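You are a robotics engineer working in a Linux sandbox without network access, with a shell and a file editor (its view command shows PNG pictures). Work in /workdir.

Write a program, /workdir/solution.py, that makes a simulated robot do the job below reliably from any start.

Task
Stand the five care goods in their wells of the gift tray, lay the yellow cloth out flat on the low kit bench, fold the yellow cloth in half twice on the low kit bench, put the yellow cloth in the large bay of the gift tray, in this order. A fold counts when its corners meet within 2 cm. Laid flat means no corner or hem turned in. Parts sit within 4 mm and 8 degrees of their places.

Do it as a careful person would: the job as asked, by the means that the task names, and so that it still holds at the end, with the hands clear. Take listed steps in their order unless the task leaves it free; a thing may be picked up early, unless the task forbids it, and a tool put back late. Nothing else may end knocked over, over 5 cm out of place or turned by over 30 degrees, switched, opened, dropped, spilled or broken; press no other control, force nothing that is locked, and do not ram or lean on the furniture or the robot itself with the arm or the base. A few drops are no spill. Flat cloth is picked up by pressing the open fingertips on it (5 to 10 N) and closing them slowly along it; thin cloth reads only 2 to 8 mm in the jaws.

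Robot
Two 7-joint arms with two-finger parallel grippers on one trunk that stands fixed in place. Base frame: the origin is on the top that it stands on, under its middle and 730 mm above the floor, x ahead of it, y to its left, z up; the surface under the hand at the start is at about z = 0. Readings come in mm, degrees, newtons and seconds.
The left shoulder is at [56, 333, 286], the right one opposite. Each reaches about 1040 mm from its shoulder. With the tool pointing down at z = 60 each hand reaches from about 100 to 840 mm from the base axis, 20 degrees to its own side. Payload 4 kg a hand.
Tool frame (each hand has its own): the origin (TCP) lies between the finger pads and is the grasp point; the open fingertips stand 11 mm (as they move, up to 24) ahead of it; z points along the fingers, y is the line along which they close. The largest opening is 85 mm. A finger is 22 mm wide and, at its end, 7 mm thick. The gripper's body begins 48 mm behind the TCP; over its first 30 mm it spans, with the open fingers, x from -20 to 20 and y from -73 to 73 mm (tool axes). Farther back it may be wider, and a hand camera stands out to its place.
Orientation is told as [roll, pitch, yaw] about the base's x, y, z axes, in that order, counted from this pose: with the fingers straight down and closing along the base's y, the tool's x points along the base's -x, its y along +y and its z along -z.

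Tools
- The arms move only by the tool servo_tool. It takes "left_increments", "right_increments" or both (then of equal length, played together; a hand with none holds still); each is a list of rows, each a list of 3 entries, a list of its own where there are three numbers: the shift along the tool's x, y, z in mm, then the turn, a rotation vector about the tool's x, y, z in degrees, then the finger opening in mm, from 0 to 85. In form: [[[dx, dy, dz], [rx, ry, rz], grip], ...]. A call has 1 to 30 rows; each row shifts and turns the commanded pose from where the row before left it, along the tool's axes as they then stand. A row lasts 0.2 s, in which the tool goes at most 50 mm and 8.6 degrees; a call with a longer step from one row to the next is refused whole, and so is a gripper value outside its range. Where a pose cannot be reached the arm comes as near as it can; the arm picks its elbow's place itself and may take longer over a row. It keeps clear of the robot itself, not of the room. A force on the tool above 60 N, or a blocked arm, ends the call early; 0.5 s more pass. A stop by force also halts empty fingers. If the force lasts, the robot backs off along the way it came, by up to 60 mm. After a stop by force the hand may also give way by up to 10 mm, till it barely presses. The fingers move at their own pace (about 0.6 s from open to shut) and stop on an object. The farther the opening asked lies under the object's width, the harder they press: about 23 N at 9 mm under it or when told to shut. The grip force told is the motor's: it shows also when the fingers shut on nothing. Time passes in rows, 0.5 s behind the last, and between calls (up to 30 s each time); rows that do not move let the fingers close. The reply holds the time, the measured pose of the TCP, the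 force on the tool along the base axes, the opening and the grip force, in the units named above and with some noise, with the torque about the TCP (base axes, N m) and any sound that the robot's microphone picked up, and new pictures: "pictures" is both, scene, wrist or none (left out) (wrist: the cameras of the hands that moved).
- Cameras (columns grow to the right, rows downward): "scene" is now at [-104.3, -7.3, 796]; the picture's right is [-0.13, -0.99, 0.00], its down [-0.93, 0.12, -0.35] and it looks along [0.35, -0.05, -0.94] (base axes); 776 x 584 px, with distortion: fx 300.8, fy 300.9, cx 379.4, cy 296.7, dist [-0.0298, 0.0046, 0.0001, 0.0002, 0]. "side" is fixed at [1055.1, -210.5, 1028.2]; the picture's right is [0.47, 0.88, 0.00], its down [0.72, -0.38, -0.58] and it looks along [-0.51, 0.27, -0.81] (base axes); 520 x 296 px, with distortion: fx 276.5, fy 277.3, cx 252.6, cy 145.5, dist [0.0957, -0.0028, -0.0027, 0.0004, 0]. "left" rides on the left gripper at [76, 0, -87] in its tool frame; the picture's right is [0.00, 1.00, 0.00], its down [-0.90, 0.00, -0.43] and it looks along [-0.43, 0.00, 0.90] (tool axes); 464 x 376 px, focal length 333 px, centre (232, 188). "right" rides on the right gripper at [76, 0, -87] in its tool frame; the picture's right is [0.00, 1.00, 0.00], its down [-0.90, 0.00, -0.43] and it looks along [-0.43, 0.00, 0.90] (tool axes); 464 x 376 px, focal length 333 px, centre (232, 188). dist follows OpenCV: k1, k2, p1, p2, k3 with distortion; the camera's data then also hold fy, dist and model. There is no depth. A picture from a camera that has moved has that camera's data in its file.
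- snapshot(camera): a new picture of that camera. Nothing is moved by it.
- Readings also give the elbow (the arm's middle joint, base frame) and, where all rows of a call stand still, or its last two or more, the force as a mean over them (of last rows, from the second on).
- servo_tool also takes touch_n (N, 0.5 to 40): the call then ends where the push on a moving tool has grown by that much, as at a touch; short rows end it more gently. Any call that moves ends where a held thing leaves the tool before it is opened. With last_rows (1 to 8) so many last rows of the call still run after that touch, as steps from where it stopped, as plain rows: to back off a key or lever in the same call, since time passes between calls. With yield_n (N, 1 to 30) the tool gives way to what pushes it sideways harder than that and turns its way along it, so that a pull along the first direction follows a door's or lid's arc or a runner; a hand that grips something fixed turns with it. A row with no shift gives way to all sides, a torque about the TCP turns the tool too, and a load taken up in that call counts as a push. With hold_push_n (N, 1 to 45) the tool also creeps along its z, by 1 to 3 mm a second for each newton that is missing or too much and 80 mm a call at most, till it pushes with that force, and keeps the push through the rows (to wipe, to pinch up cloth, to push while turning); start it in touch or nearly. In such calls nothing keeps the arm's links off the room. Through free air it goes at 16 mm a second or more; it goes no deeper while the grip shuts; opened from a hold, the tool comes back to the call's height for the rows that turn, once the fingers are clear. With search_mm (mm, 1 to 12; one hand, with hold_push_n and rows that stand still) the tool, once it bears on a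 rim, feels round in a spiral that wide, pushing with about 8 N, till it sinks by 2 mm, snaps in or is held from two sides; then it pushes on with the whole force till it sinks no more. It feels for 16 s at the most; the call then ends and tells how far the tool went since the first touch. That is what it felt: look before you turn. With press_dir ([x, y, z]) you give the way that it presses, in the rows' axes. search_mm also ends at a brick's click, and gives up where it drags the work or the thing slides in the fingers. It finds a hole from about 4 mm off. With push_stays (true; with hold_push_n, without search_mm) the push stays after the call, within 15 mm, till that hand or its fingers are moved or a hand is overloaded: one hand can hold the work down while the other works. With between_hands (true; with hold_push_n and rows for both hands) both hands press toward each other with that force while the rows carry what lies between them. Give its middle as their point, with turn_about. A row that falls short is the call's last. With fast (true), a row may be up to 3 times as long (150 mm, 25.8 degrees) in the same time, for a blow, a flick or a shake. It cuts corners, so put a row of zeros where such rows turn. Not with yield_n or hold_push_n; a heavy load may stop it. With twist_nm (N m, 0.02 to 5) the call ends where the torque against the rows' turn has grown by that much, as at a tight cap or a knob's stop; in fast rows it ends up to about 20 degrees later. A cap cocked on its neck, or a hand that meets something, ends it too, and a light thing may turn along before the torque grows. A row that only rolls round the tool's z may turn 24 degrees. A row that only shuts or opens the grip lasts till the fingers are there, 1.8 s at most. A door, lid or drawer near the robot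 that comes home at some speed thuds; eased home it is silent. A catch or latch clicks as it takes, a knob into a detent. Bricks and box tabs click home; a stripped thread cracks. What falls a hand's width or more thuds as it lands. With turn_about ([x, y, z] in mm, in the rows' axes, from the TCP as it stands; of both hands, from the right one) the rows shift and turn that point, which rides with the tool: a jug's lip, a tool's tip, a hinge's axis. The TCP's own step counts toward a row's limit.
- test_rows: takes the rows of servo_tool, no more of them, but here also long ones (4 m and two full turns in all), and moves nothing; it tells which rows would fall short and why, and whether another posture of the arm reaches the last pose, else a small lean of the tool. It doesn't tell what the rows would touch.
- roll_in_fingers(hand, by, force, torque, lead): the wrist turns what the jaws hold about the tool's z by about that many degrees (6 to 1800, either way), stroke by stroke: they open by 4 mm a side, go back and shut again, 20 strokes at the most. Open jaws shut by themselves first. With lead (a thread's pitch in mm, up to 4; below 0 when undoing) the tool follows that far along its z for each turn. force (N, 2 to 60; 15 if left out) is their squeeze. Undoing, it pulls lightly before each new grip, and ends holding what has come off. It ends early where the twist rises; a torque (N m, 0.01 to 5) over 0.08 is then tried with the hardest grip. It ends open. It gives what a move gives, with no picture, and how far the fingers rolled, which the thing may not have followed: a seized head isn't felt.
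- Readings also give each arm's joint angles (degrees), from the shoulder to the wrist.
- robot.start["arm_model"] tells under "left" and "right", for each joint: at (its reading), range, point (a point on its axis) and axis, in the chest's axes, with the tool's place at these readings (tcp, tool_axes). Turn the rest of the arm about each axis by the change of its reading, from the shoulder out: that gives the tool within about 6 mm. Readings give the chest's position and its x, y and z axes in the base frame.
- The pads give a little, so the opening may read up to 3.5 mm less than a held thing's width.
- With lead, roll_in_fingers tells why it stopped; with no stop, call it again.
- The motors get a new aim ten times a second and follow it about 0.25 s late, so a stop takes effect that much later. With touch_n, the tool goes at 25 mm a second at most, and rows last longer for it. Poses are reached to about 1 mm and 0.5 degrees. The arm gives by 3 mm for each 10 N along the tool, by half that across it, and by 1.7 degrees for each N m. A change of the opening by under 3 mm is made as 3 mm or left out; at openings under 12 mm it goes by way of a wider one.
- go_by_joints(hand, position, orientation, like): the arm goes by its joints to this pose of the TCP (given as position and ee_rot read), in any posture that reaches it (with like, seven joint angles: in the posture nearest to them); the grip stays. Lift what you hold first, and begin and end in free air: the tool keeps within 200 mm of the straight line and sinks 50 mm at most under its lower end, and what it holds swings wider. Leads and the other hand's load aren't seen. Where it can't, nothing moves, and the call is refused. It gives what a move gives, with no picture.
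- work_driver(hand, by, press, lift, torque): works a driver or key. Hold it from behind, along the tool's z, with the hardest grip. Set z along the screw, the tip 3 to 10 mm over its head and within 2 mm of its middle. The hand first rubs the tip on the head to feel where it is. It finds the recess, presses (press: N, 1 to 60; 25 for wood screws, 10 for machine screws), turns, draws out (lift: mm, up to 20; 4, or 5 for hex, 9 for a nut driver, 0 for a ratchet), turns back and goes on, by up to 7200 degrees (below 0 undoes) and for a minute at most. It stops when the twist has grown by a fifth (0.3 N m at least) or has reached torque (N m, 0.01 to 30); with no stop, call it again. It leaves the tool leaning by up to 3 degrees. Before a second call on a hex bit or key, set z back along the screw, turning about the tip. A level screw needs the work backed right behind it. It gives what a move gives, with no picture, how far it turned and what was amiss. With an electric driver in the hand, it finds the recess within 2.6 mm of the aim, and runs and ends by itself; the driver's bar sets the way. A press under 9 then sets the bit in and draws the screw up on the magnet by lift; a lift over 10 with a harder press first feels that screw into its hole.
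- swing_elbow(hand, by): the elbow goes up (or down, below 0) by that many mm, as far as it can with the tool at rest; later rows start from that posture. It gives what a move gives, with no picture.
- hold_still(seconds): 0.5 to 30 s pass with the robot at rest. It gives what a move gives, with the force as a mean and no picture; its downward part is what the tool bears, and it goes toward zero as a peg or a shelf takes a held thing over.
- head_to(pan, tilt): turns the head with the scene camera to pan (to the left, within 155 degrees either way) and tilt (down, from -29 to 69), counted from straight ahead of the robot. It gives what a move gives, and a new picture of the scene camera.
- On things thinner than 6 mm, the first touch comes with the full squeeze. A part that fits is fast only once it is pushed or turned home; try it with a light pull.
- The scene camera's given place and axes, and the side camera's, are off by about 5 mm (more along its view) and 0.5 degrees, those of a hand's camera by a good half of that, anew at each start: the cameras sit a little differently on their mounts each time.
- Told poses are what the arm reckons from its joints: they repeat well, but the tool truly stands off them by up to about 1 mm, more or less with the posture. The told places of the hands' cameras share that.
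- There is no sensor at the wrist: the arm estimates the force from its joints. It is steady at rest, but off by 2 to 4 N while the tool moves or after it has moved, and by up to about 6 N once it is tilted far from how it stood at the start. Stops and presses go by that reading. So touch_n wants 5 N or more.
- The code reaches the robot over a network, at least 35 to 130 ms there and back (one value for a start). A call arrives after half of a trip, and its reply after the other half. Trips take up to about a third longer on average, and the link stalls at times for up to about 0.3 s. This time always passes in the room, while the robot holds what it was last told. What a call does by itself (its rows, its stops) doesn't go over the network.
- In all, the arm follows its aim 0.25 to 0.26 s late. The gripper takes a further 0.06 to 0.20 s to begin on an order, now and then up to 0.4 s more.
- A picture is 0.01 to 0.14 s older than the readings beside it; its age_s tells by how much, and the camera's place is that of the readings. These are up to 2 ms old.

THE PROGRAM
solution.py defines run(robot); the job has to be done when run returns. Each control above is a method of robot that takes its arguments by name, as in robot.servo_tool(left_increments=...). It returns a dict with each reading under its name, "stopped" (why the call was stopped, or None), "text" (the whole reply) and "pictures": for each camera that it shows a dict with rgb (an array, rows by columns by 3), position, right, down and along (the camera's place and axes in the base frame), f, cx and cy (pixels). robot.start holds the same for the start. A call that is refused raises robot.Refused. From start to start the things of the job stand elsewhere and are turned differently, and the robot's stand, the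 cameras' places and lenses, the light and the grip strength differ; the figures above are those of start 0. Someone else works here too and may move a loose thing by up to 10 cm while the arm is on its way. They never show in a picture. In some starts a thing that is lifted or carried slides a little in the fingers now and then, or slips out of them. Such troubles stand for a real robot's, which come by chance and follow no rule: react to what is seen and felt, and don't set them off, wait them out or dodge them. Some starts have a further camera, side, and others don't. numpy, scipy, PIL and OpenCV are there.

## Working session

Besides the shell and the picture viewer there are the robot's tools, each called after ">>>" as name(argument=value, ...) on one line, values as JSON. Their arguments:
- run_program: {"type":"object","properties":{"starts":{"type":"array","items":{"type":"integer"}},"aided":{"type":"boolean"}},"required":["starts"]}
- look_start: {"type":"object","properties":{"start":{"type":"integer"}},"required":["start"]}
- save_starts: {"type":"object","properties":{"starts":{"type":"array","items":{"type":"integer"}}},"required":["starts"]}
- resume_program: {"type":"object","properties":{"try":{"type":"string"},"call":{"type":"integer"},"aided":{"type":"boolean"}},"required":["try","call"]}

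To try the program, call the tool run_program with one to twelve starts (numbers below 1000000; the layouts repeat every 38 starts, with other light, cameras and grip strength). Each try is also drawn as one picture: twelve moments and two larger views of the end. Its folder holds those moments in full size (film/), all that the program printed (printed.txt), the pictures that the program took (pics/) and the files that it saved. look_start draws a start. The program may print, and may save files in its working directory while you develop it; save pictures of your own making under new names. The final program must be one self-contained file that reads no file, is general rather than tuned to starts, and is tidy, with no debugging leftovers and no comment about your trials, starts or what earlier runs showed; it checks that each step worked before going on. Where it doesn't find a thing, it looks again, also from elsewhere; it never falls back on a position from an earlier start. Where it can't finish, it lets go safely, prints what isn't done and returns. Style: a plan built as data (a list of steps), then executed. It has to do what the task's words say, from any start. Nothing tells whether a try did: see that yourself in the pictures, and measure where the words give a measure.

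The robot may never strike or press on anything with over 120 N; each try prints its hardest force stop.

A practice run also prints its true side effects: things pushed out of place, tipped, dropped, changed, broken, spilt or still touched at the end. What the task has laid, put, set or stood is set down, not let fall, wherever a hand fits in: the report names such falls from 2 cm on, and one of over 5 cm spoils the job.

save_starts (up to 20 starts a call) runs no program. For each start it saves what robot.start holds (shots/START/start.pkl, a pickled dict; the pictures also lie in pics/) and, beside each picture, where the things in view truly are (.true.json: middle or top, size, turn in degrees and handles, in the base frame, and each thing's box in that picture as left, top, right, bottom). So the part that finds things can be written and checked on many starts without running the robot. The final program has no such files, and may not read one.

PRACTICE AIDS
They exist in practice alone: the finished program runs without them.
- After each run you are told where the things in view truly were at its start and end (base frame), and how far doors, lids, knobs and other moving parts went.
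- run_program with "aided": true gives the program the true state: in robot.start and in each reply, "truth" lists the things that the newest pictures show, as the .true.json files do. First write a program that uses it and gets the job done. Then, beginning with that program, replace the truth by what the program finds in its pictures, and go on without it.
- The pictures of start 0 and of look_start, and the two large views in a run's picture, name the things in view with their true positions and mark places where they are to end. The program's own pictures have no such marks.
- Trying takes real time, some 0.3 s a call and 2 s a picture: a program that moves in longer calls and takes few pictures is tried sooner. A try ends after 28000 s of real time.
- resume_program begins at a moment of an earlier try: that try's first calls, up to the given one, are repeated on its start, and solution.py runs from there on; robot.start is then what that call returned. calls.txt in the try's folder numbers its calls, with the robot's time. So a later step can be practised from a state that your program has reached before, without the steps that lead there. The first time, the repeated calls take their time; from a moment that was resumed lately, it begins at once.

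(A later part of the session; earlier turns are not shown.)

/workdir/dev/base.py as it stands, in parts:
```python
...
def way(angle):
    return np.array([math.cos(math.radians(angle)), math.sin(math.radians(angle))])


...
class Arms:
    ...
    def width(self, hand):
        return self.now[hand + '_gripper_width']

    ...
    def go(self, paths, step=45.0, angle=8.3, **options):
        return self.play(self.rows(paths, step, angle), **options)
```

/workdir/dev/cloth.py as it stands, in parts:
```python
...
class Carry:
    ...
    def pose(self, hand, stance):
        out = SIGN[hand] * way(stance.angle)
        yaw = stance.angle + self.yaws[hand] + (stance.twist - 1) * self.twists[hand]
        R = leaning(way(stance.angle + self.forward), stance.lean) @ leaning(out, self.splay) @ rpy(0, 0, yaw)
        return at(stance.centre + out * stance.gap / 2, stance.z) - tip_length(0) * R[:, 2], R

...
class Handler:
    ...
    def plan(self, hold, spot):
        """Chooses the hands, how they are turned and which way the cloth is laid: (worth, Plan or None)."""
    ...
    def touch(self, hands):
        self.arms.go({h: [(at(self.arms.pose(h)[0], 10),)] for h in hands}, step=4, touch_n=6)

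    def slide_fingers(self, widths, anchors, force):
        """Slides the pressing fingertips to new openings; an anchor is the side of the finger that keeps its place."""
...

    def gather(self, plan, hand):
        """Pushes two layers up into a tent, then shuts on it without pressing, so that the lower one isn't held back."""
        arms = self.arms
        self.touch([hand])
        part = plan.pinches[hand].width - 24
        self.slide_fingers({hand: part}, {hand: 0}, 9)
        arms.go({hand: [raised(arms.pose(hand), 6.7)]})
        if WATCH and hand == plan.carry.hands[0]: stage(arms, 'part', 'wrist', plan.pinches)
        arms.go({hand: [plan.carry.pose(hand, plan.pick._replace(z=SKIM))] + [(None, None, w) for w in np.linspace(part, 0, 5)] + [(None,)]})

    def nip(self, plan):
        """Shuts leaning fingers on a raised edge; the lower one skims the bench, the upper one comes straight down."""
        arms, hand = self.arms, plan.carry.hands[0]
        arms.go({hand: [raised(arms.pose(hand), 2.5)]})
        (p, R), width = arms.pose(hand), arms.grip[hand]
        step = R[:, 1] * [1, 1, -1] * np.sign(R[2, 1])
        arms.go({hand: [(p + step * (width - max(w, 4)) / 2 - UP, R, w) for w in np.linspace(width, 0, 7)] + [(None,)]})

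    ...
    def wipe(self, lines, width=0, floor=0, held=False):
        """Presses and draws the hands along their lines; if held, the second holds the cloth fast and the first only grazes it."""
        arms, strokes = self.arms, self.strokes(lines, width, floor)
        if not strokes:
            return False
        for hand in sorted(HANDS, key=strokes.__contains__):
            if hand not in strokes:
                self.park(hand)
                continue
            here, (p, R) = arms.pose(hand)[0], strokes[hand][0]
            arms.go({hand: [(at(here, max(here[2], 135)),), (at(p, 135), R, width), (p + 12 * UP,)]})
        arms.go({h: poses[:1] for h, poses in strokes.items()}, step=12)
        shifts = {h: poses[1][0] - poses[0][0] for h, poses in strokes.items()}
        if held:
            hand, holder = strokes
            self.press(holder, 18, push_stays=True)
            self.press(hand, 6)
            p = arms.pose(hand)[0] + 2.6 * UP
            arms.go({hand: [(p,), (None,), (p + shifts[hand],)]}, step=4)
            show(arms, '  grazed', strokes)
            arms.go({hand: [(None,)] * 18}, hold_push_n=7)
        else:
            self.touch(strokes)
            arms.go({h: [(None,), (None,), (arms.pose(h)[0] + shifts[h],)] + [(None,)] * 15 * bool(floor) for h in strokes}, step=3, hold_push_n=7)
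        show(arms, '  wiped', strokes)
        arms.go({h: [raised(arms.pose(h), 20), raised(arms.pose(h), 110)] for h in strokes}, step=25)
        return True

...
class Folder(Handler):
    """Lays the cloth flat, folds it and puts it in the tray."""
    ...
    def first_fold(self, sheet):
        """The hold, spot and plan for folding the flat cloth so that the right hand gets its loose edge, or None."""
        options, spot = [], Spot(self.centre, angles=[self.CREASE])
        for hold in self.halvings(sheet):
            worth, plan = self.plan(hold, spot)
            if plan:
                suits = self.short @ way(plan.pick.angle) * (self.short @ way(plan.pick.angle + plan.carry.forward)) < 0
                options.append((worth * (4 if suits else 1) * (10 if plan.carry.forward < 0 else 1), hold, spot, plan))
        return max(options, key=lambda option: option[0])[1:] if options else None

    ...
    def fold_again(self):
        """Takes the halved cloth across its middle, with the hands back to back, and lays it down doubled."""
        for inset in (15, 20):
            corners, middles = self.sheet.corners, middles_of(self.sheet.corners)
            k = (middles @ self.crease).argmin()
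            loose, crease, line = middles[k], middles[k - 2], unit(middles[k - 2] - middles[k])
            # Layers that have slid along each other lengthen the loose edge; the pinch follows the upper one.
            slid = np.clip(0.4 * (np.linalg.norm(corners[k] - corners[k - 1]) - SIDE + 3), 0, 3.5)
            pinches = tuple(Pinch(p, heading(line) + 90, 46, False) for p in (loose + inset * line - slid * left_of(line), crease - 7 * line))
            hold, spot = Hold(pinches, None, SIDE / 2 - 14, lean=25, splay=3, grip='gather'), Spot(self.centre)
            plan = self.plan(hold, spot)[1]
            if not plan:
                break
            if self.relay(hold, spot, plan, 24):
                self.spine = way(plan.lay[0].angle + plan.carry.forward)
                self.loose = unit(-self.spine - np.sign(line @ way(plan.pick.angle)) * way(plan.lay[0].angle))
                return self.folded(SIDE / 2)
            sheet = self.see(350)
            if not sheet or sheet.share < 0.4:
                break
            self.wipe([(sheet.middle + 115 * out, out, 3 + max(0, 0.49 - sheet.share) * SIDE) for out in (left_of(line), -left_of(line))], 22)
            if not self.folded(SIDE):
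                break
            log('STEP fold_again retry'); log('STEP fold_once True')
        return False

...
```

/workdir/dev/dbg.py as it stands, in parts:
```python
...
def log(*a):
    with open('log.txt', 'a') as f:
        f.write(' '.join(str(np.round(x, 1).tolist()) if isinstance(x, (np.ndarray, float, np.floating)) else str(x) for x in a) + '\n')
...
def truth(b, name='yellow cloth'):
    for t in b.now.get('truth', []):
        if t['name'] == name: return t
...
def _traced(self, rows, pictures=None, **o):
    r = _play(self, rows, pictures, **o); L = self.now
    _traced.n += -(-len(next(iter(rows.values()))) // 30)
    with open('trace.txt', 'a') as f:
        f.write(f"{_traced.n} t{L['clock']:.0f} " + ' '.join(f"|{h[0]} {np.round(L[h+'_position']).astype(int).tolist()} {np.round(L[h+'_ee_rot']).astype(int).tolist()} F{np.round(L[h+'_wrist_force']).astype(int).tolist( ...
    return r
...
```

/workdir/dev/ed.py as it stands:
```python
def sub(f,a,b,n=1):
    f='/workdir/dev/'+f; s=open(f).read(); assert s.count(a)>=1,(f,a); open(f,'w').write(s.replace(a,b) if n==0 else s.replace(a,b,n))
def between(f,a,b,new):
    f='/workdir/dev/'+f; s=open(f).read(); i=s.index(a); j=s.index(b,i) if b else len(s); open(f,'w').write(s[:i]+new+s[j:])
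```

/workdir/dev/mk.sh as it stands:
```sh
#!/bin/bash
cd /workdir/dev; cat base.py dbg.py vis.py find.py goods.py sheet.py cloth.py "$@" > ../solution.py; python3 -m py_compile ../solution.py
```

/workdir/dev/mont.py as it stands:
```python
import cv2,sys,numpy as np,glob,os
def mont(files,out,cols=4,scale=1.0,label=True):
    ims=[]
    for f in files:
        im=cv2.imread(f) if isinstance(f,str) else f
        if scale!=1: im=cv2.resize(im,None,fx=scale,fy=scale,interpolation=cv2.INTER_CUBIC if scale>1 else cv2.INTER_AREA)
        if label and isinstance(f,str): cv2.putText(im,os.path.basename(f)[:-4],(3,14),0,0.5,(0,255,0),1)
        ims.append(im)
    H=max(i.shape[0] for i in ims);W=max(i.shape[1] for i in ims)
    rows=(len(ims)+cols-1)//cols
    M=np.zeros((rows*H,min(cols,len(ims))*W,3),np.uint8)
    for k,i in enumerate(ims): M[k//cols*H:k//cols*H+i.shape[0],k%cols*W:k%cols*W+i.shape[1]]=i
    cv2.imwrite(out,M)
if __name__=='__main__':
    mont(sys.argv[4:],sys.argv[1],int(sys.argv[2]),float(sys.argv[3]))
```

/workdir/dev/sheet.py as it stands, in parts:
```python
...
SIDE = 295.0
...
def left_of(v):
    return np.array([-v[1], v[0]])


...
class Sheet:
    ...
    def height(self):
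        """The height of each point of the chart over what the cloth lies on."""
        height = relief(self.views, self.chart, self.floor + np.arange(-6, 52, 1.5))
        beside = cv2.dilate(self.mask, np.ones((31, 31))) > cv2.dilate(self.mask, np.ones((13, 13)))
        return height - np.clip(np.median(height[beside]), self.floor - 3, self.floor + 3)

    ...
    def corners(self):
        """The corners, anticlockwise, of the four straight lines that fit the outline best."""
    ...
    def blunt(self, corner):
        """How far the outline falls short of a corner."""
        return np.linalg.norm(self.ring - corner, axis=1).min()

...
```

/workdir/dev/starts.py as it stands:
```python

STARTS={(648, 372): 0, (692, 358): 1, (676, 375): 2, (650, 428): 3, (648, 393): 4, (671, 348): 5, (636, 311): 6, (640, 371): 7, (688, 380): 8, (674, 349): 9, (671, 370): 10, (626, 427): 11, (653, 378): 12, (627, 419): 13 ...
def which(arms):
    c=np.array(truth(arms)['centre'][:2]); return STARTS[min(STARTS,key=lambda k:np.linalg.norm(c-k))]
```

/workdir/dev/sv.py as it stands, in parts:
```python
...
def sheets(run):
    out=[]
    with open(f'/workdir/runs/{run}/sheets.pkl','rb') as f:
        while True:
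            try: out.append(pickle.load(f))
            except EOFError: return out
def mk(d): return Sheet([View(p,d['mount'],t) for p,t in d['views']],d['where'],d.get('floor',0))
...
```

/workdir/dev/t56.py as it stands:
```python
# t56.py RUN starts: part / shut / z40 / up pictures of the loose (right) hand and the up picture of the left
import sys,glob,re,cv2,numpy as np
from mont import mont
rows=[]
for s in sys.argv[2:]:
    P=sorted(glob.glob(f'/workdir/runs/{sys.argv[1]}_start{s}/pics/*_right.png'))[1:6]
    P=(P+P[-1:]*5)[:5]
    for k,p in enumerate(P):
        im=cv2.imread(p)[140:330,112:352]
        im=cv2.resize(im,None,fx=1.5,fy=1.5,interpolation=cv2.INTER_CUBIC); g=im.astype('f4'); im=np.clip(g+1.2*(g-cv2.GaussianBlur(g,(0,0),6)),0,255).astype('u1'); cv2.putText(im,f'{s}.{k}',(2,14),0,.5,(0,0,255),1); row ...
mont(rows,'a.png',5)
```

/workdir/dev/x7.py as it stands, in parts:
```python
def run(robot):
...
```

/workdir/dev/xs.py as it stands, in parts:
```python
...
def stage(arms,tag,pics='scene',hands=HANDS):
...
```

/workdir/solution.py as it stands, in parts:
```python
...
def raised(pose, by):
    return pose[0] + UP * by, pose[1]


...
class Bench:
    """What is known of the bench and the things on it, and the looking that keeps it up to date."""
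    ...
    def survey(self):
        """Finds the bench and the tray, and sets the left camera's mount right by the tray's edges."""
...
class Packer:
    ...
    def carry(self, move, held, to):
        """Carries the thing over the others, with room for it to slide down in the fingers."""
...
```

View /workdir/dev/a.png

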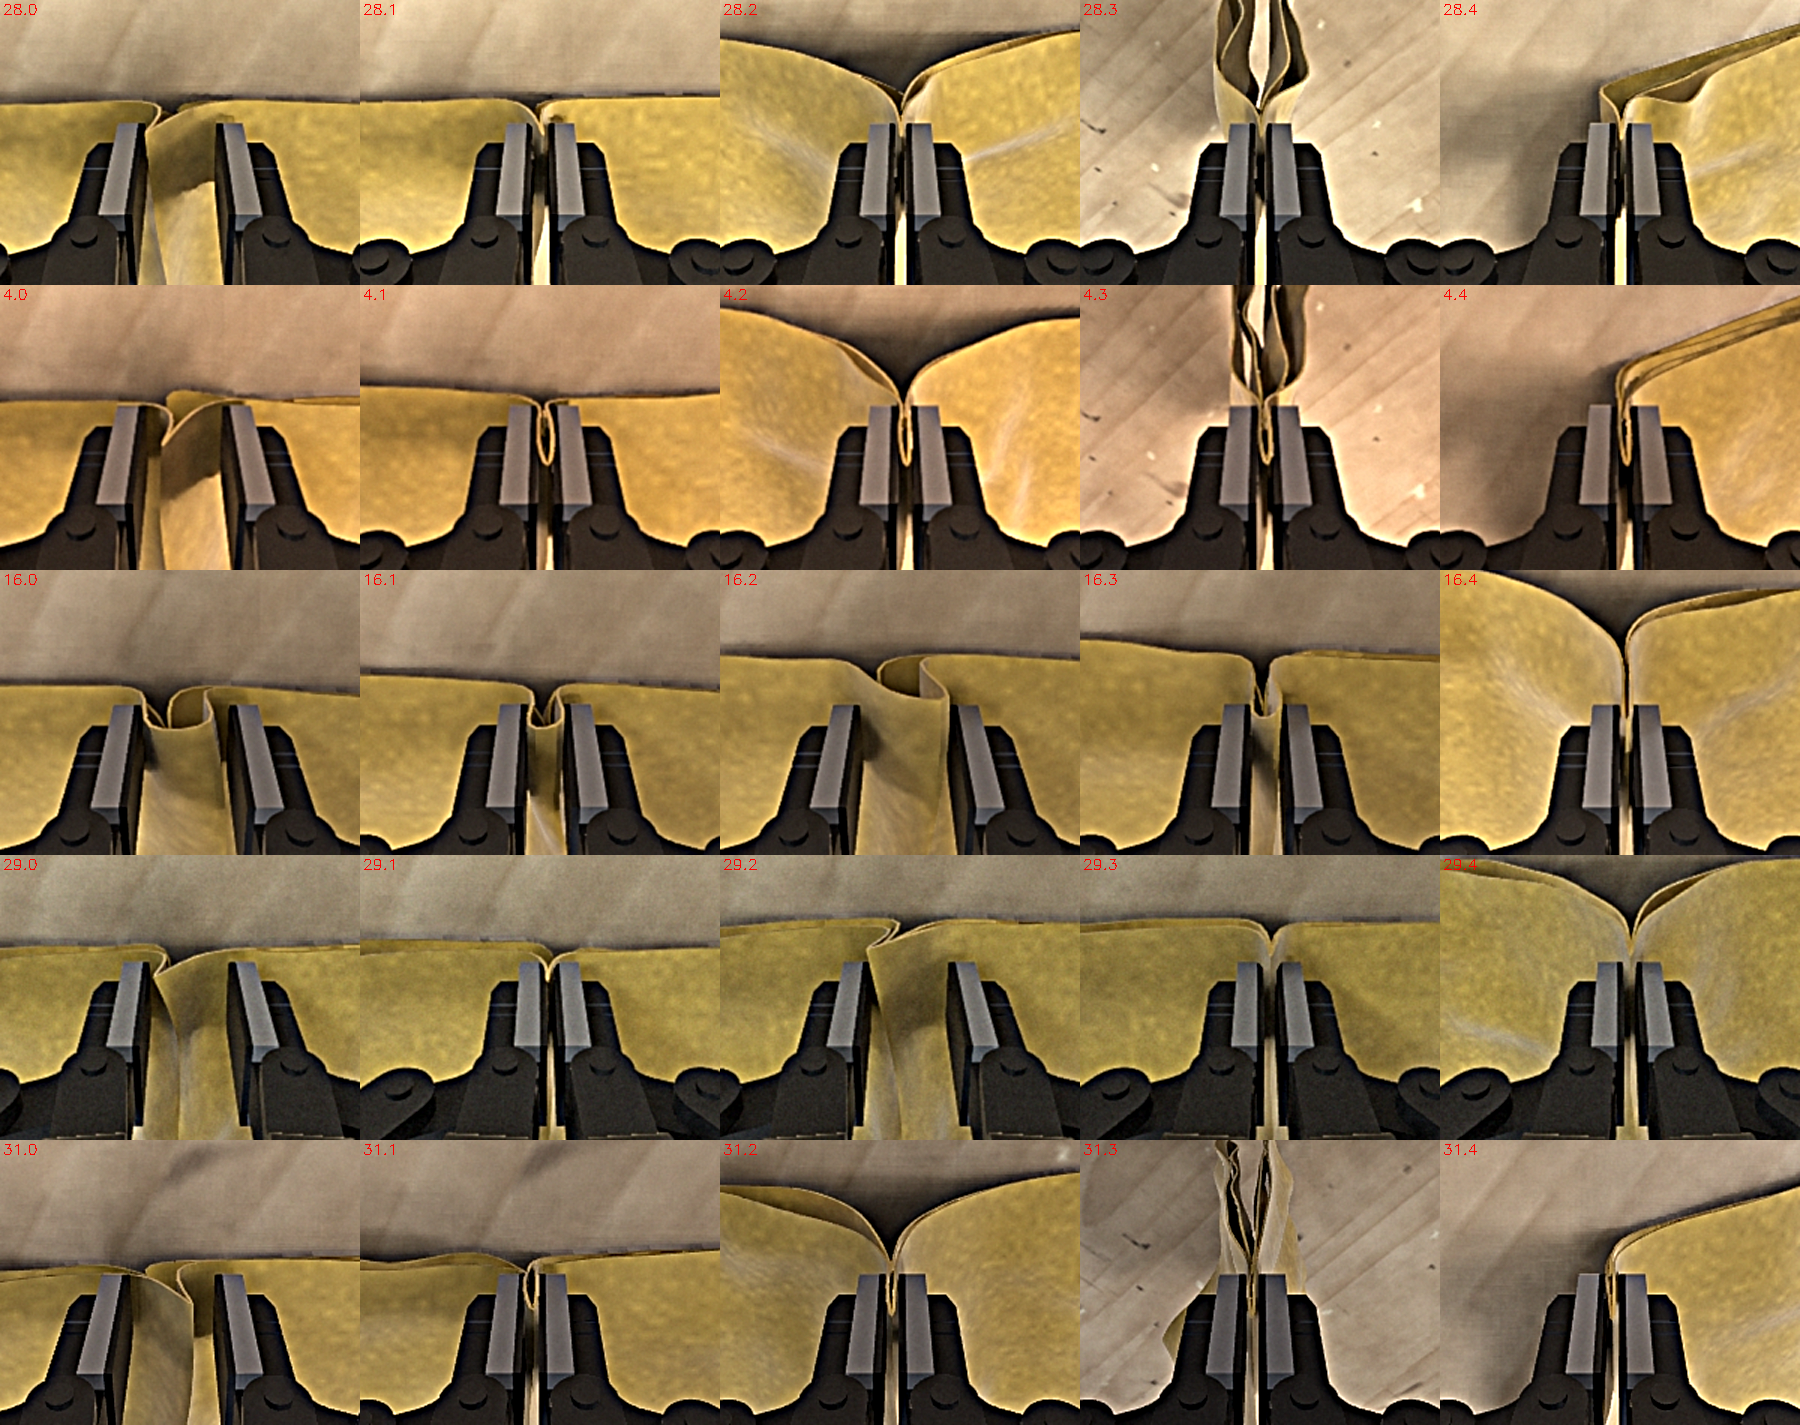

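```bash
cd /workdir/dev; export OMP_NUM_THREADS=1; sed -e "s/_right.png/_left.png/; s/P=sorted(glob.glob(\(.*\)))\[1:6\]/P=[p.replace('right','left') for p in sorted(glob.glob(f'\/workdir\/runs\/{sys.argv[1]}_start{s}\/pics\/*_right.png'))[2:6]]/; s/(P+P\[-1:\]\*5)\[:5\]/(P+P[-1:]*5)[:4]/; s/mont(rows,'a.png',5)/mont(rows,'a.png',4)/" t56.py > t57.py; python3 t57.py 037 28 31 24 35; grep -A12 "STEP fold_once True" ../runs/037_start31/log.txt | cut -c1-150 | head -14; grep -B12 "STEP fold_once True" ../runs/037_start1/log.txt | grep "up\|laid\|misfit" | cut -c1-170 | head; grep -h "  up t" ../runs/037_start*/log.txt | grep ", 19[0-9]\] " | sed 's/.*\] w\([0-9.]*\) g.*\] w\([0-9.]*\) g.*/\1,\2/' | tr '\n' ' '
```

```text
STEP fold_once True 357.9 127
  plan 927.4 [['right', 'left'], 74, 90, -90, 100]
 HOLD 1 [[382.0, -99.0], [416.0, 20.0]]
  plan ['right', 'left'] 74 90 -90
> part [[248,-68,1],[251,-73,3],[507,-141,9],[506,-141,1]] 0.4 [21.6, 1.5]
> shut [[250,-71,1],[263,-85,3],[490,-149,7],[495,-147,1]] 0.4 [3.3, 1.5]
> z40 [[264,-81,1],[277,-94,3],[480,-147,7],[487,-145,1]] 0.4 [3.3, 1.5]
  up t417/1167 |r [395, -118, 192] [0, -3, 89] F[0, 0, -2] w3.3 g4 |l [394, 9, 193] [0, -3, -91] F[1, 3, 0] w1.5 g24 
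> up [[388,-126,27],[389,-135,44],[414,-129,46],[409,-121,31]] 0.1 [3.3, 1.5]
  laid t423/1204 |r [472, -118, 34] [25, -2, 88] F[-1, -2, -2] w3.3 g4 |l [472, 7, 34] [-25, -3, -90] F[-2, 2, 2] w1.5 g24 
> laid [[325,-130,1],[342,-138,2],[346,-132,1],[328,-115,2]] 0.3 [3.3, 1.5]
  SEE [395.0, -55.0]
   tip [326.7, -128.2] 21 1.7 2.2 6.5 68
  up t298/921 |l [266, -10, 197] [0, 0, 165] F[4, 0, -1] w2.1 g32 |r [524, -79, 195] [0, 0, 165] F[-3, 2, 0] w2.1 g33 
  laid t304/947 |l [287, 66, 34] [25, 0, 165] F[4, -2, 0] w2.1 g33 |r [545, -3, 34] [25, 0, 165] F[-4, 1, 0] w2.1 g32 
 misfit [4.6, 8.5, 6.0] [6.3, 6.2, 8.8, 8.3]
 misfit [13.5, 10.9, 7.7] [5.6, 4.5, 7.8, 7.5]
 misfit [8.3, 9.5, 5.8] [5.2, 4.2, 7.2, 7.6]
2.1,2.1 2.2,2.2 4.0,2.5 1.9,1.9 2.9,1.9 2.1,2.1 3.6,1.5 1.9,1.9 2.4,2.4 1.9,1.9 3.0,2.3 2.1,2.1 3.3,1.5 2.1,2.1 3.2,2.3 2.4,2.1 4.9,2.4 1.9,1.9 3.1,2.4 2.0,2.0 2.8,2.4 
```

View /workdir/dev/a.png

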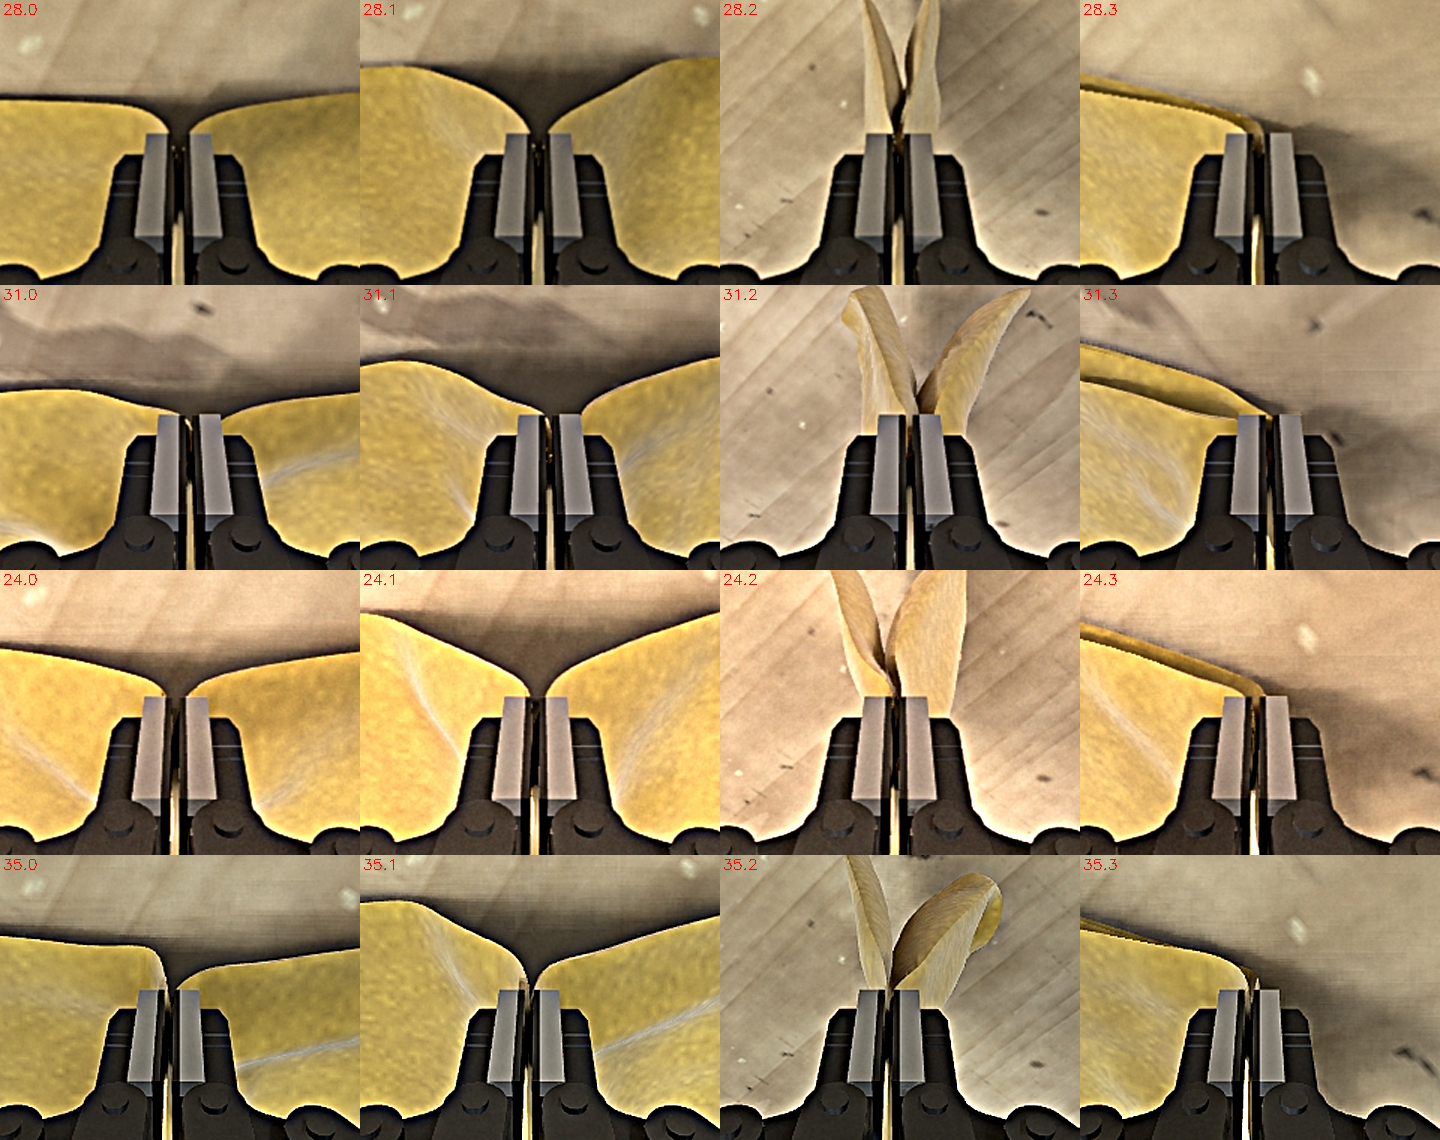

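```bash
cd /workdir/dev; export OMP_NUM_THREADS=1; grep "^> \|  up t.*, 19[0-9]\]" ../runs/037_start29/log.txt | cut -c1-140; cat sv.py | head -30; cat > t58.py <<'E'
from sv import *
def one(run):
    out=[]
    for i,d in enumerate(sheets(run)):
        t=d['truth']
        if not t or t['lies_open']<.94: continue
        sh=mk(d)
        if sh.share<.92: continue
        C=np.array(t['own_corners'])
        for k in range(4):
            q=sh.corners[np.linalg.norm(sh.corners-C[k,:2],axis=1).argmin()]
            near=sh.near(q,24)&(cv2.erode(sh.mask,np.ones((3,3)))>0)
            h=np.percentile(np.minimum(sh.height[near],25),[50,80]) if near.any() else [-1,-1]
            out.append((C[k,2],sh.blunt(q),h[0],h[1],np.linalg.norm(q-C[k,:2]),k,run.split('start')[1]+'.'+str(i)))
    return out
if __name__=='__main__':
    from multiprocessing import Pool
    runs=[r.split('/')[-1] for n in sys.argv[1:] for r in sorted(glob.glob(f'/workdir/runs/{n}_start*'))]
    R=sorted([x for r in Pool(2).map(one,runs) for x in r],key=lambda x:-x[0])
    for x in R:
        if x[0]>5.5 or x[1]>6 or x[3]>6: print('z%.0f bl%.1f h%.1f %.1f off%.0f k%d %s'%x,end=' | ')
    A=np.array([x[:5] for x in R if x[0]<4]); print(len(A),np.percentile(A,[50,90,97],axis=0).round(1))
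E
time python3 t58.py 037 031
```

```text
  up t297/773 |l [266, -10, 196] [0, 0, 165] F[1, -1, 0] w1.9 g28 |r [523, -78, 195] [0, 0, 165] F[-2, 1, -2] w1.9 g28 
> part [[516,-131,1],[255,-63,1],[256,-67,1],[514,-131,3]] 0.5 [21.3, 2.3]
> shut [[512,-134,1],[254,-63,1],[259,-70,1],[510,-134,3]] 0.4 [1.9, 2.3]
> part [[509,-132,1],[253,-52,1],[256,-58,1],[510,-132,3]] 0.5 [20.9, 2.3]
> shut [[510,-132,1],[255,-55,1],[258,-61,1],[509,-132,3]] 0.4 [3.0, 2.3]
> z40 [[494,-132,1],[269,-64,1],[273,-70,1],[493,-133,3]] 0.4 [3.0, 2.3]
  up t466/1281 |r [394, -104, 193] [0, -3, 89] F[-1, 2, -2] w3.0 g28 |l [395, 15, 192] [0, -3, -91] F[1, 0, -1] w2.3 g28 
> up [[408,-123,33],[405,-118,34],[398,-125,42],[407,-125,40]] 0.1 [3.0, 2.3]
> laid [[327,-120,1],[326,-118,1],[330,-122,2],[336,-123,1]] 0.2 [3.0, 2.3]
import sys,glob,pickle,re,ast; sys.path.insert(0,'/workdir/dev')
exec(open('/workdir/solution.py').read())
from mont import mont
def log(*a): pass
def sheets(run):
    out=[]
    with open(f'/workdir/runs/{run}/sheets.pkl','rb') as f:
        while True:
            try: out.append(pickle.load(f))
            except EOFError: return out
def mk(d): return Sheet([View(p,d['mount'],t) for p,t in d['views']],d['where'],d.get('floor',0))
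def ortho(views,mid,half=230,step=1.8,z=2):
    ch=Chart(mid,half,z,step); im=np.zeros(ch.points.shape[:2]+(3,),'f4')
    for v in views[::-1]:
        uv=v.project(ch.points); k=v.shows(uv); im[k]=sample(v.rgb,uv)[k]
    im=np.ascontiguousarray(im[::-1,::-1,::-1]).astype('u1'); n=len(im)-1
    return im,lambda xy:tuple((n-ch.pixel(xy)).round().astype(int).tolist())
def holds(run):
    out=[];cur=None
    for l in open(f'/workdir/runs/{run}/log.txt'):
        if l.startswith('  SEE'): out.append(None)
        if l.startswith(' HOLD'): cur=l
        if l.startswith('  plan') and 'None' not in l and cur and out: out[-1]=ast.literal_eval(re.search(r'\[\[.*\]\]',cur).group(0)); cur=None
    return out
def draw(run,step=1.8,sel=None):
    ims=[]; H=holds(run)
    for i,d in enumerate(sheets(run)):
        if sel and i not in sel: continue
        s=mk(d); im,px=ortho(s.views,s.middle if s.share>.04 else d['where'],step=step)
        if d['truth']:
z21 bl17.8 h14.0 20.9 off22 k3 5.12 | z20 bl19.3 h2.8 3.7 off26 k3 5.10 | z20 bl19.6 h5.2 5.8 off24 k3 5.11 | z18 bl5.0 h7.4 16.2 off6 k3 4.3 | z17 bl15.5 h0.6 5.4 off19 k3 5.2 | z16 bl2.3 h2.4 4.0 off6 k3 5.3 | z16 bl4.7 h0.6 3.7 off7 k3 5.4 | z16 bl3.8 h1.4 3.1 off6 k3 5.5 | z15 bl10.5 h2.1 3.2 off16 k3 5.16 | z15 bl3.5 h1.8 2.9 off4 k3 9.4 | z15 bl3.0 h1.5 2.6 off3 k3 9.6 | z14 bl5.9 h4.2 11.5 off8 k3 35.2 | z14 bl2.5 h6.1 11.9 off3 k3 4.4 | z14 bl1.5 h1.1 2.9 off3 k3 4.4 | z12 bl3.2 h3.5 5.4 off5 k3 35.3 | z12 bl6.4 h5.1 8.3 off7 k3 35.2 | z11 bl23.8 h-1.0 -1.0 off28 k3 5.9 | z10 bl13.5 h2.7 8.1 off18 k3 1.13 | z10 bl11.8 h1.9 6.0 off15 k3 1.14 | z10 bl3.3 h2.1 4.5 off3 k3 35.3 | z10 bl3.7 h4.2 6.4 off3 k3 4.3 | z10 bl18.0 h6.1 9.0 off25 k3 5.14 | z10 bl16.4 h0.8 1.4 off24 k3 5.15 | z9 bl7.9 h2.0 2.8 off10 k3 10.4 | z9 bl8.2 h1.9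 2.6 off10 k3 10.5 | z9 bl16.5 h7.4 8.1 off16 k3 35.14 | z9 bl19.2 h2.5 2.9 off28 k3 5.13 | z8 bl6.3 h2.9 4.6 off9 k3 1.5 | z8 bl5.0 h3.5 4.8 off6 k3 1.6 | z8 bl6.6 h2.5 3.7 off7 k3 24.6 | z8 bl6.0 h2.1 3.2 off7 k0 24.7 | z8 bl7.9 h2.9 4.7 off9 k3 24.7 | z8 bl6.5 h3.3 5.0 off7 k3 24.8 | z8 bl3.0 h3.4 4.2 off3 k2 25.13 | z7 bl0.6 h1.4 2.1 off1 k3 10.6 | z7 bl6.5 h2.1 3.1 off6 k3 20.3 | z7 bl3.1 h1.4 2.3 off3 k3 20.4 | z7 bl8.4 h3.1 4.3 off9 k0 24.6 | z7 bl6.1 h2.0 3.2 off6 k0 24.8 | z7 bl1.3 h2.8 3.7 off2 k2 25.14 | z7 bl15.8 h-1.4 -1.2 off16 k3 35.15 | z7 bl14.5 h3.1 4.1 off14 k3 35.16 | z7 bl1.7 h2.7 3.4 off4 k3 9.9 | z7 bl2.2 h3.5 4.4 off4 k3 9.10 | z7 bl2.2 h3.1 4.0 off4 k3 9.11 | z6 bl5.3 h3.4 4.5 off3 k0 1.13 | z6 bl4.6 h3.7 4.5 off4 k0 1.14 | z6 bl4.7 h2.5 3.5 off6 k3 33.3 | z6 bl1.3 h3.9 4.2 off0 k2 24.7 | z6 bl7.2 h1.5 2.7 off7 k0 35.14 | z6 bl1.9 h2.8 4.0 off4 k3 9.13 | z5 bl6.2 h2.7 3.0 off5 k0 35.15 | z5 bl6.5 h1.8 2.4 off5 k0 35.16 | z5 bl7.1 h2.5 3.0 off5 k2 4.16 | z4 bl28.4 h-1.0 -1.0 off29 k3 5.6 | z4 bl27.2 h-1.0 -1.0 off28 k3 5.7 | z3 bl6.5 h0.3 0.7 off6 k1 29.4 | z3 bl1.0 h3.2 6.2 off3 k0 34.3 | z3 bl26.9 h-1.0 -1.0 off32 k3 5.4 | z3 bl25.3 h-1.0 -1.0 off31 k3 5.5 | z2 bl6.7 h1.5 2.3 off4 k3 24.3 | z2 bl8.3 h3.1 3.8 off10 k0 9.9 | z1 bl7.5 h1.6 2.1 off6 k2 1.5 | z1 bl10.2 h3.7 7.5 off15 k2 1.13 | z1 bl5.3 h5.7 6.5 off4 k2 10.4 | z1 bl6.1 h1.3 2.2 off1 k2 16.2 | z1 bl6.0 h0.9 1.2 off6 k1 24.3 | z1 bl8.3 h0.1 1.8 off5 k0 28.2 | z1 bl6.4 h0.6 1.0 off5 k1 28.2 | z1 bl6.3 h3.9 6.1 off4 k0 28.3 | z1 bl7.3 h0.7 1.6 off4 k2 29.4 | z1 bl10.8 h3.0 5.4 off8 k3 31.5 | z1 bl6.6 h0.9 1.5 off4 k2 33.3 | z1 bl8.9 h1.8 3.1 off4 k2 5.2 | z1 bl6.2 h3.1 5.0 off5 k2 5.3 | z1 bl11.4 h1.7 2.8 off7 k0 9.2 | z1 bl6.8 h0.4 0.7 off4 k1 9.2 | z1 bl23.1 h-1.0 -1.0 off38 k3 9.2 | z1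 bl19.5 h2.0 2.2 off35 k1 1.5 | z1 bl19.3 h2.0 2.3 off35 k1 1.6 | z1 bl21.4 h1.6 1.8 off36 k1 1.8 | z1 bl19.9 h3.1 3.2 off35 k1 1.9 | z1 bl19.8 h1.8 2.3 off35 k1 1.11 | z1 bl20.5 h1.5 1.8 off35 k1 1.12 | z1 bl6.6 h1.1 1.3 off5 k1 25.2 | z1 bl6.3 h1.1 1.3 off4 k1 25.3 | z1 bl8.9 h2.8 3.5 off17 k1 25.13 | z1 bl7.7 h6.4 6.9 off4 k3 25.13 | z1 bl8.2 h4.1 5.6 off13 k1 25.14 | z1 bl8.4 h4.6 6.6 off11 k1 25.15 | z1 bl9.0 h5.0 7.4 off11 k1 25.16 | z1 bl6.1 h1.8 2.7 off3 k0 33.2 | z1 bl7.5 h1.0 1.5 off5 k1 34.2 | z1 bl6.6 h0.0 0.2 off4 k1 34.3 | z1 bl7.4 h2.2 3.6 off14 k2 4.3 | z1 bl6.3 h1.9 2.7 off3 k0 4.16 | z1 bl31.6 h-1.0 -1.0 off68 k1 4.16 | z1 bl12.3 h1.8 2.5 off9 k0 5.4 | z1 bl8.0 h-3.4 -1.8 off4 k2 5.4 | z1 bl12.2 h1.8 2.5 off10 k0 5.5 | z1 bl8.9 h2.3 2.6 off5 k2 5.5 | z1 bl15.5 h1.9 2.2 off12 k0 5.6 | z1 bl9.0 h3.4 4.0 off5 k2 5.6 | z1 bl10.9 h1.9 2.5 off8 k0 5.7 | z1 bl10.7 h1.9 2.5 off11 k0 5.9 | z1 bl7.8 h2.5 3.8 off5 k2 5.9 | z1 bl10.3 h1.7 2.7 off7 k0 5.10 | z1 bl6.0 h2.2 3.2 off3 k2 5.10 | z1 bl8.6 h1.7 2.7 off6 k0 5.12 | z1 bl9.9 h-1.8 -1.2 off9 k0 5.13 | z1 bl7.2 h-0.0 0.6 off3 k2 5.13 | z1 bl28.0 h-1.0 -1.0 off5 k0 5.14 | z1 bl7.4 h-0.7 -0.3 off4 k0 5.15 | z1 bl20.7 h7.7 9.4 off31 k1 9.4 | z1 bl20.0 h13.2 13.4 off22 k1 9.6 | z1 bl23.2 h-1.0 -1.0 off23 k1 9.9 | z1 bl17.4 h7.6 8.3 off19 k1 9.10 | z1 bl23.0 h-1.0 -1.0 off21 k1 9.11 | z1 bl15.0 h-6.9 -0.1 off15 k0 9.13 | z1 bl25.7 h-1.0 -1.0 off27 k1 9.13 | z1 bl6.4 h1.3 1.7 off7 k2 9.13 | z1 bl22.1 h7.4 7.5 off20 k1 9.14 | 258 [[ 1.   3.4  1.8  2.7  3.9]
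 [ 2.  10.5  3.1  4.6 10. ]
 [ 3.  22.3  4.5  6.5 32.5]]
real	0m43.408s
user	1m8.528s
sys	0m2.932s
```

```bash
cd /workdir/dev; export OMP_NUM_THREADS=1; cp cloth.py cloth_037.py
python3 - <<'E'
from ed import *
between('cloth.py','    def gather(self, plan, hand):','    def nip(self, plan):','''    def gather(self, plan, hand):
        """Pushes two layers up into a tent, then shuts on it without pressing, so that the lower one isn't held back."""
        arms = self.arms
        self.touch([hand])
        z0 = arms.pose(hand)[0][2]  #DBG
        self.slide_fingers({hand: PART}, {hand: 0}, 9)
        if WATCH and hand == plan.carry.hands[0]: stage(arms, 'pressed', 'wrist', plan.pinches)
        grazing = raised(arms.pose(hand), GRAZE)
        zs = [arms.pose(hand)[0][2] - z0]  #DBG
        for by in (3, 0, 0):
            arms.go({hand: [raised(grazing, by)]})
            zs.append(arms.pose(hand)[0][2] - grazing[0][2])  #DBG
        log('  graze', z0, np.array(zs), arms.width(hand))
        if WATCH and hand == plan.carry.hands[0]: stage(arms, 'part', 'wrist', plan.pinches)
        arms.go({hand: [(None, None, w) for w in np.linspace(PART, 0, 4)] + [(None,)]})

''')
sub('cloth.py',"arms.go({h: [raised(arms.pose(h), 20), raised(arms.pose(h), 110)] for h in strokes}, step=25)",
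"arms.go({h: [raised(arms.pose(h), 9), (None, None, 22), raised(arms.pose(h), 20), raised(arms.pose(h), 110)] for h in strokes}, step=25)")
sub('cloth.py',"(self.short @ way(plan.pick.angle + plan.carry.forward)) < 0","(self.short @ way(plan.pick.angle + plan.carry.forward)) > 0")
sub('cloth.py',"""            # Layers that have slid along each other lengthen the loose edge; the pinch follows the upper one.
            slid = np.clip(0.4 * (np.linalg.norm(corners[k] - corners[k - 1]) - SIDE + 3), 0, 3.5)
""","")
sub('cloth.py',"loose + inset * line - slid * left_of(line)","loose + inset * line")
E
cat > x7.py <<'E'
def run(robot):
    global WATCH,ROUNDS,PART,GRAZE
    arms=Arms(robot); s=which(arms); k=[0,12,8,37,25,27,36,17,30,22,14,7].index(s)%4
    PART,GRAZE=((13,1.0),(17,1.0),(13,2.0),(17,2.0))[k]; log('V',PART,GRAZE)
    bench=Bench(arms); bench.survey(); f=Folder(arms,bench); out=[]
    steps=(f.lay_flat,f.fold_once,f.fold_again,f.pack); i=0; ROUNDS=7
    for i,step in enumerate(steps):
        WATCH=i==2
        ok=step(); log('STEP',step.__name__,ok,arms.now['clock'],_traced.n)
        t=truth(arms)
        if t:
            C=np.array(t['own_corners']); D=np.sort(np.linalg.norm(C[:,None]-C,axis=-1),axis=1)
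            out.append(f"{'LABP'[i]}{round(D[:,1 if i==1 else 3].max()) if i else int(arms.now['clock'])}{'' if ok else '!'}")
        if not ok: break
    print(*out)
E
cat ed.py; ./mk.sh xs.py starts.py x7.py; cat t50.py; python3 t50.py 037_start28 3 2>&1 | tail -5
```

```text
def sub(f,a,b,n=1):
    f='/workdir/dev/'+f; s=open(f).read(); assert s.count(a)>=1,(f,a); open(f,'w').write(s.replace(a,b) if n==0 else s.replace(a,b,n))
def between(f,a,b,new):
    f='/workdir/dev/'+f; s=open(f).read(); i=s.index(a); j=s.index(b,i) if b else len(s); open(f,'w').write(s[:i]+new+s[j:])
from mock import *
sv.stage=lambda *a:np.zeros((4,3)); sv.show=lambda *a:0
sv.WATCH=False; sv.ROUNDS=1
run,i=sys.argv[1],int(sys.argv[2]); F=setup(int(run.split('start')[1])); d=sheets(run)[i]
sv.log=lambda *a:print(*[np.round(x) if isinstance(x,(float,np.ndarray)) else x for x in a]); sh=mk(d); F.see=lambda *a:sh; print(d['truth']['own_corners']); F.lay_flat()
  lack 5.0
  plan 852.0 [['left', 'right'], 105, 165, -90.0, 150]
  plan 944.0 [['left', 'right'], 196, 165, -90.0, 150]
  plan 610.0 [['right', 'left'], 105, 165, 90.0, 100]
  plan 679.0 [['right', 'left'], 196, 165, 90.0, 100]
```

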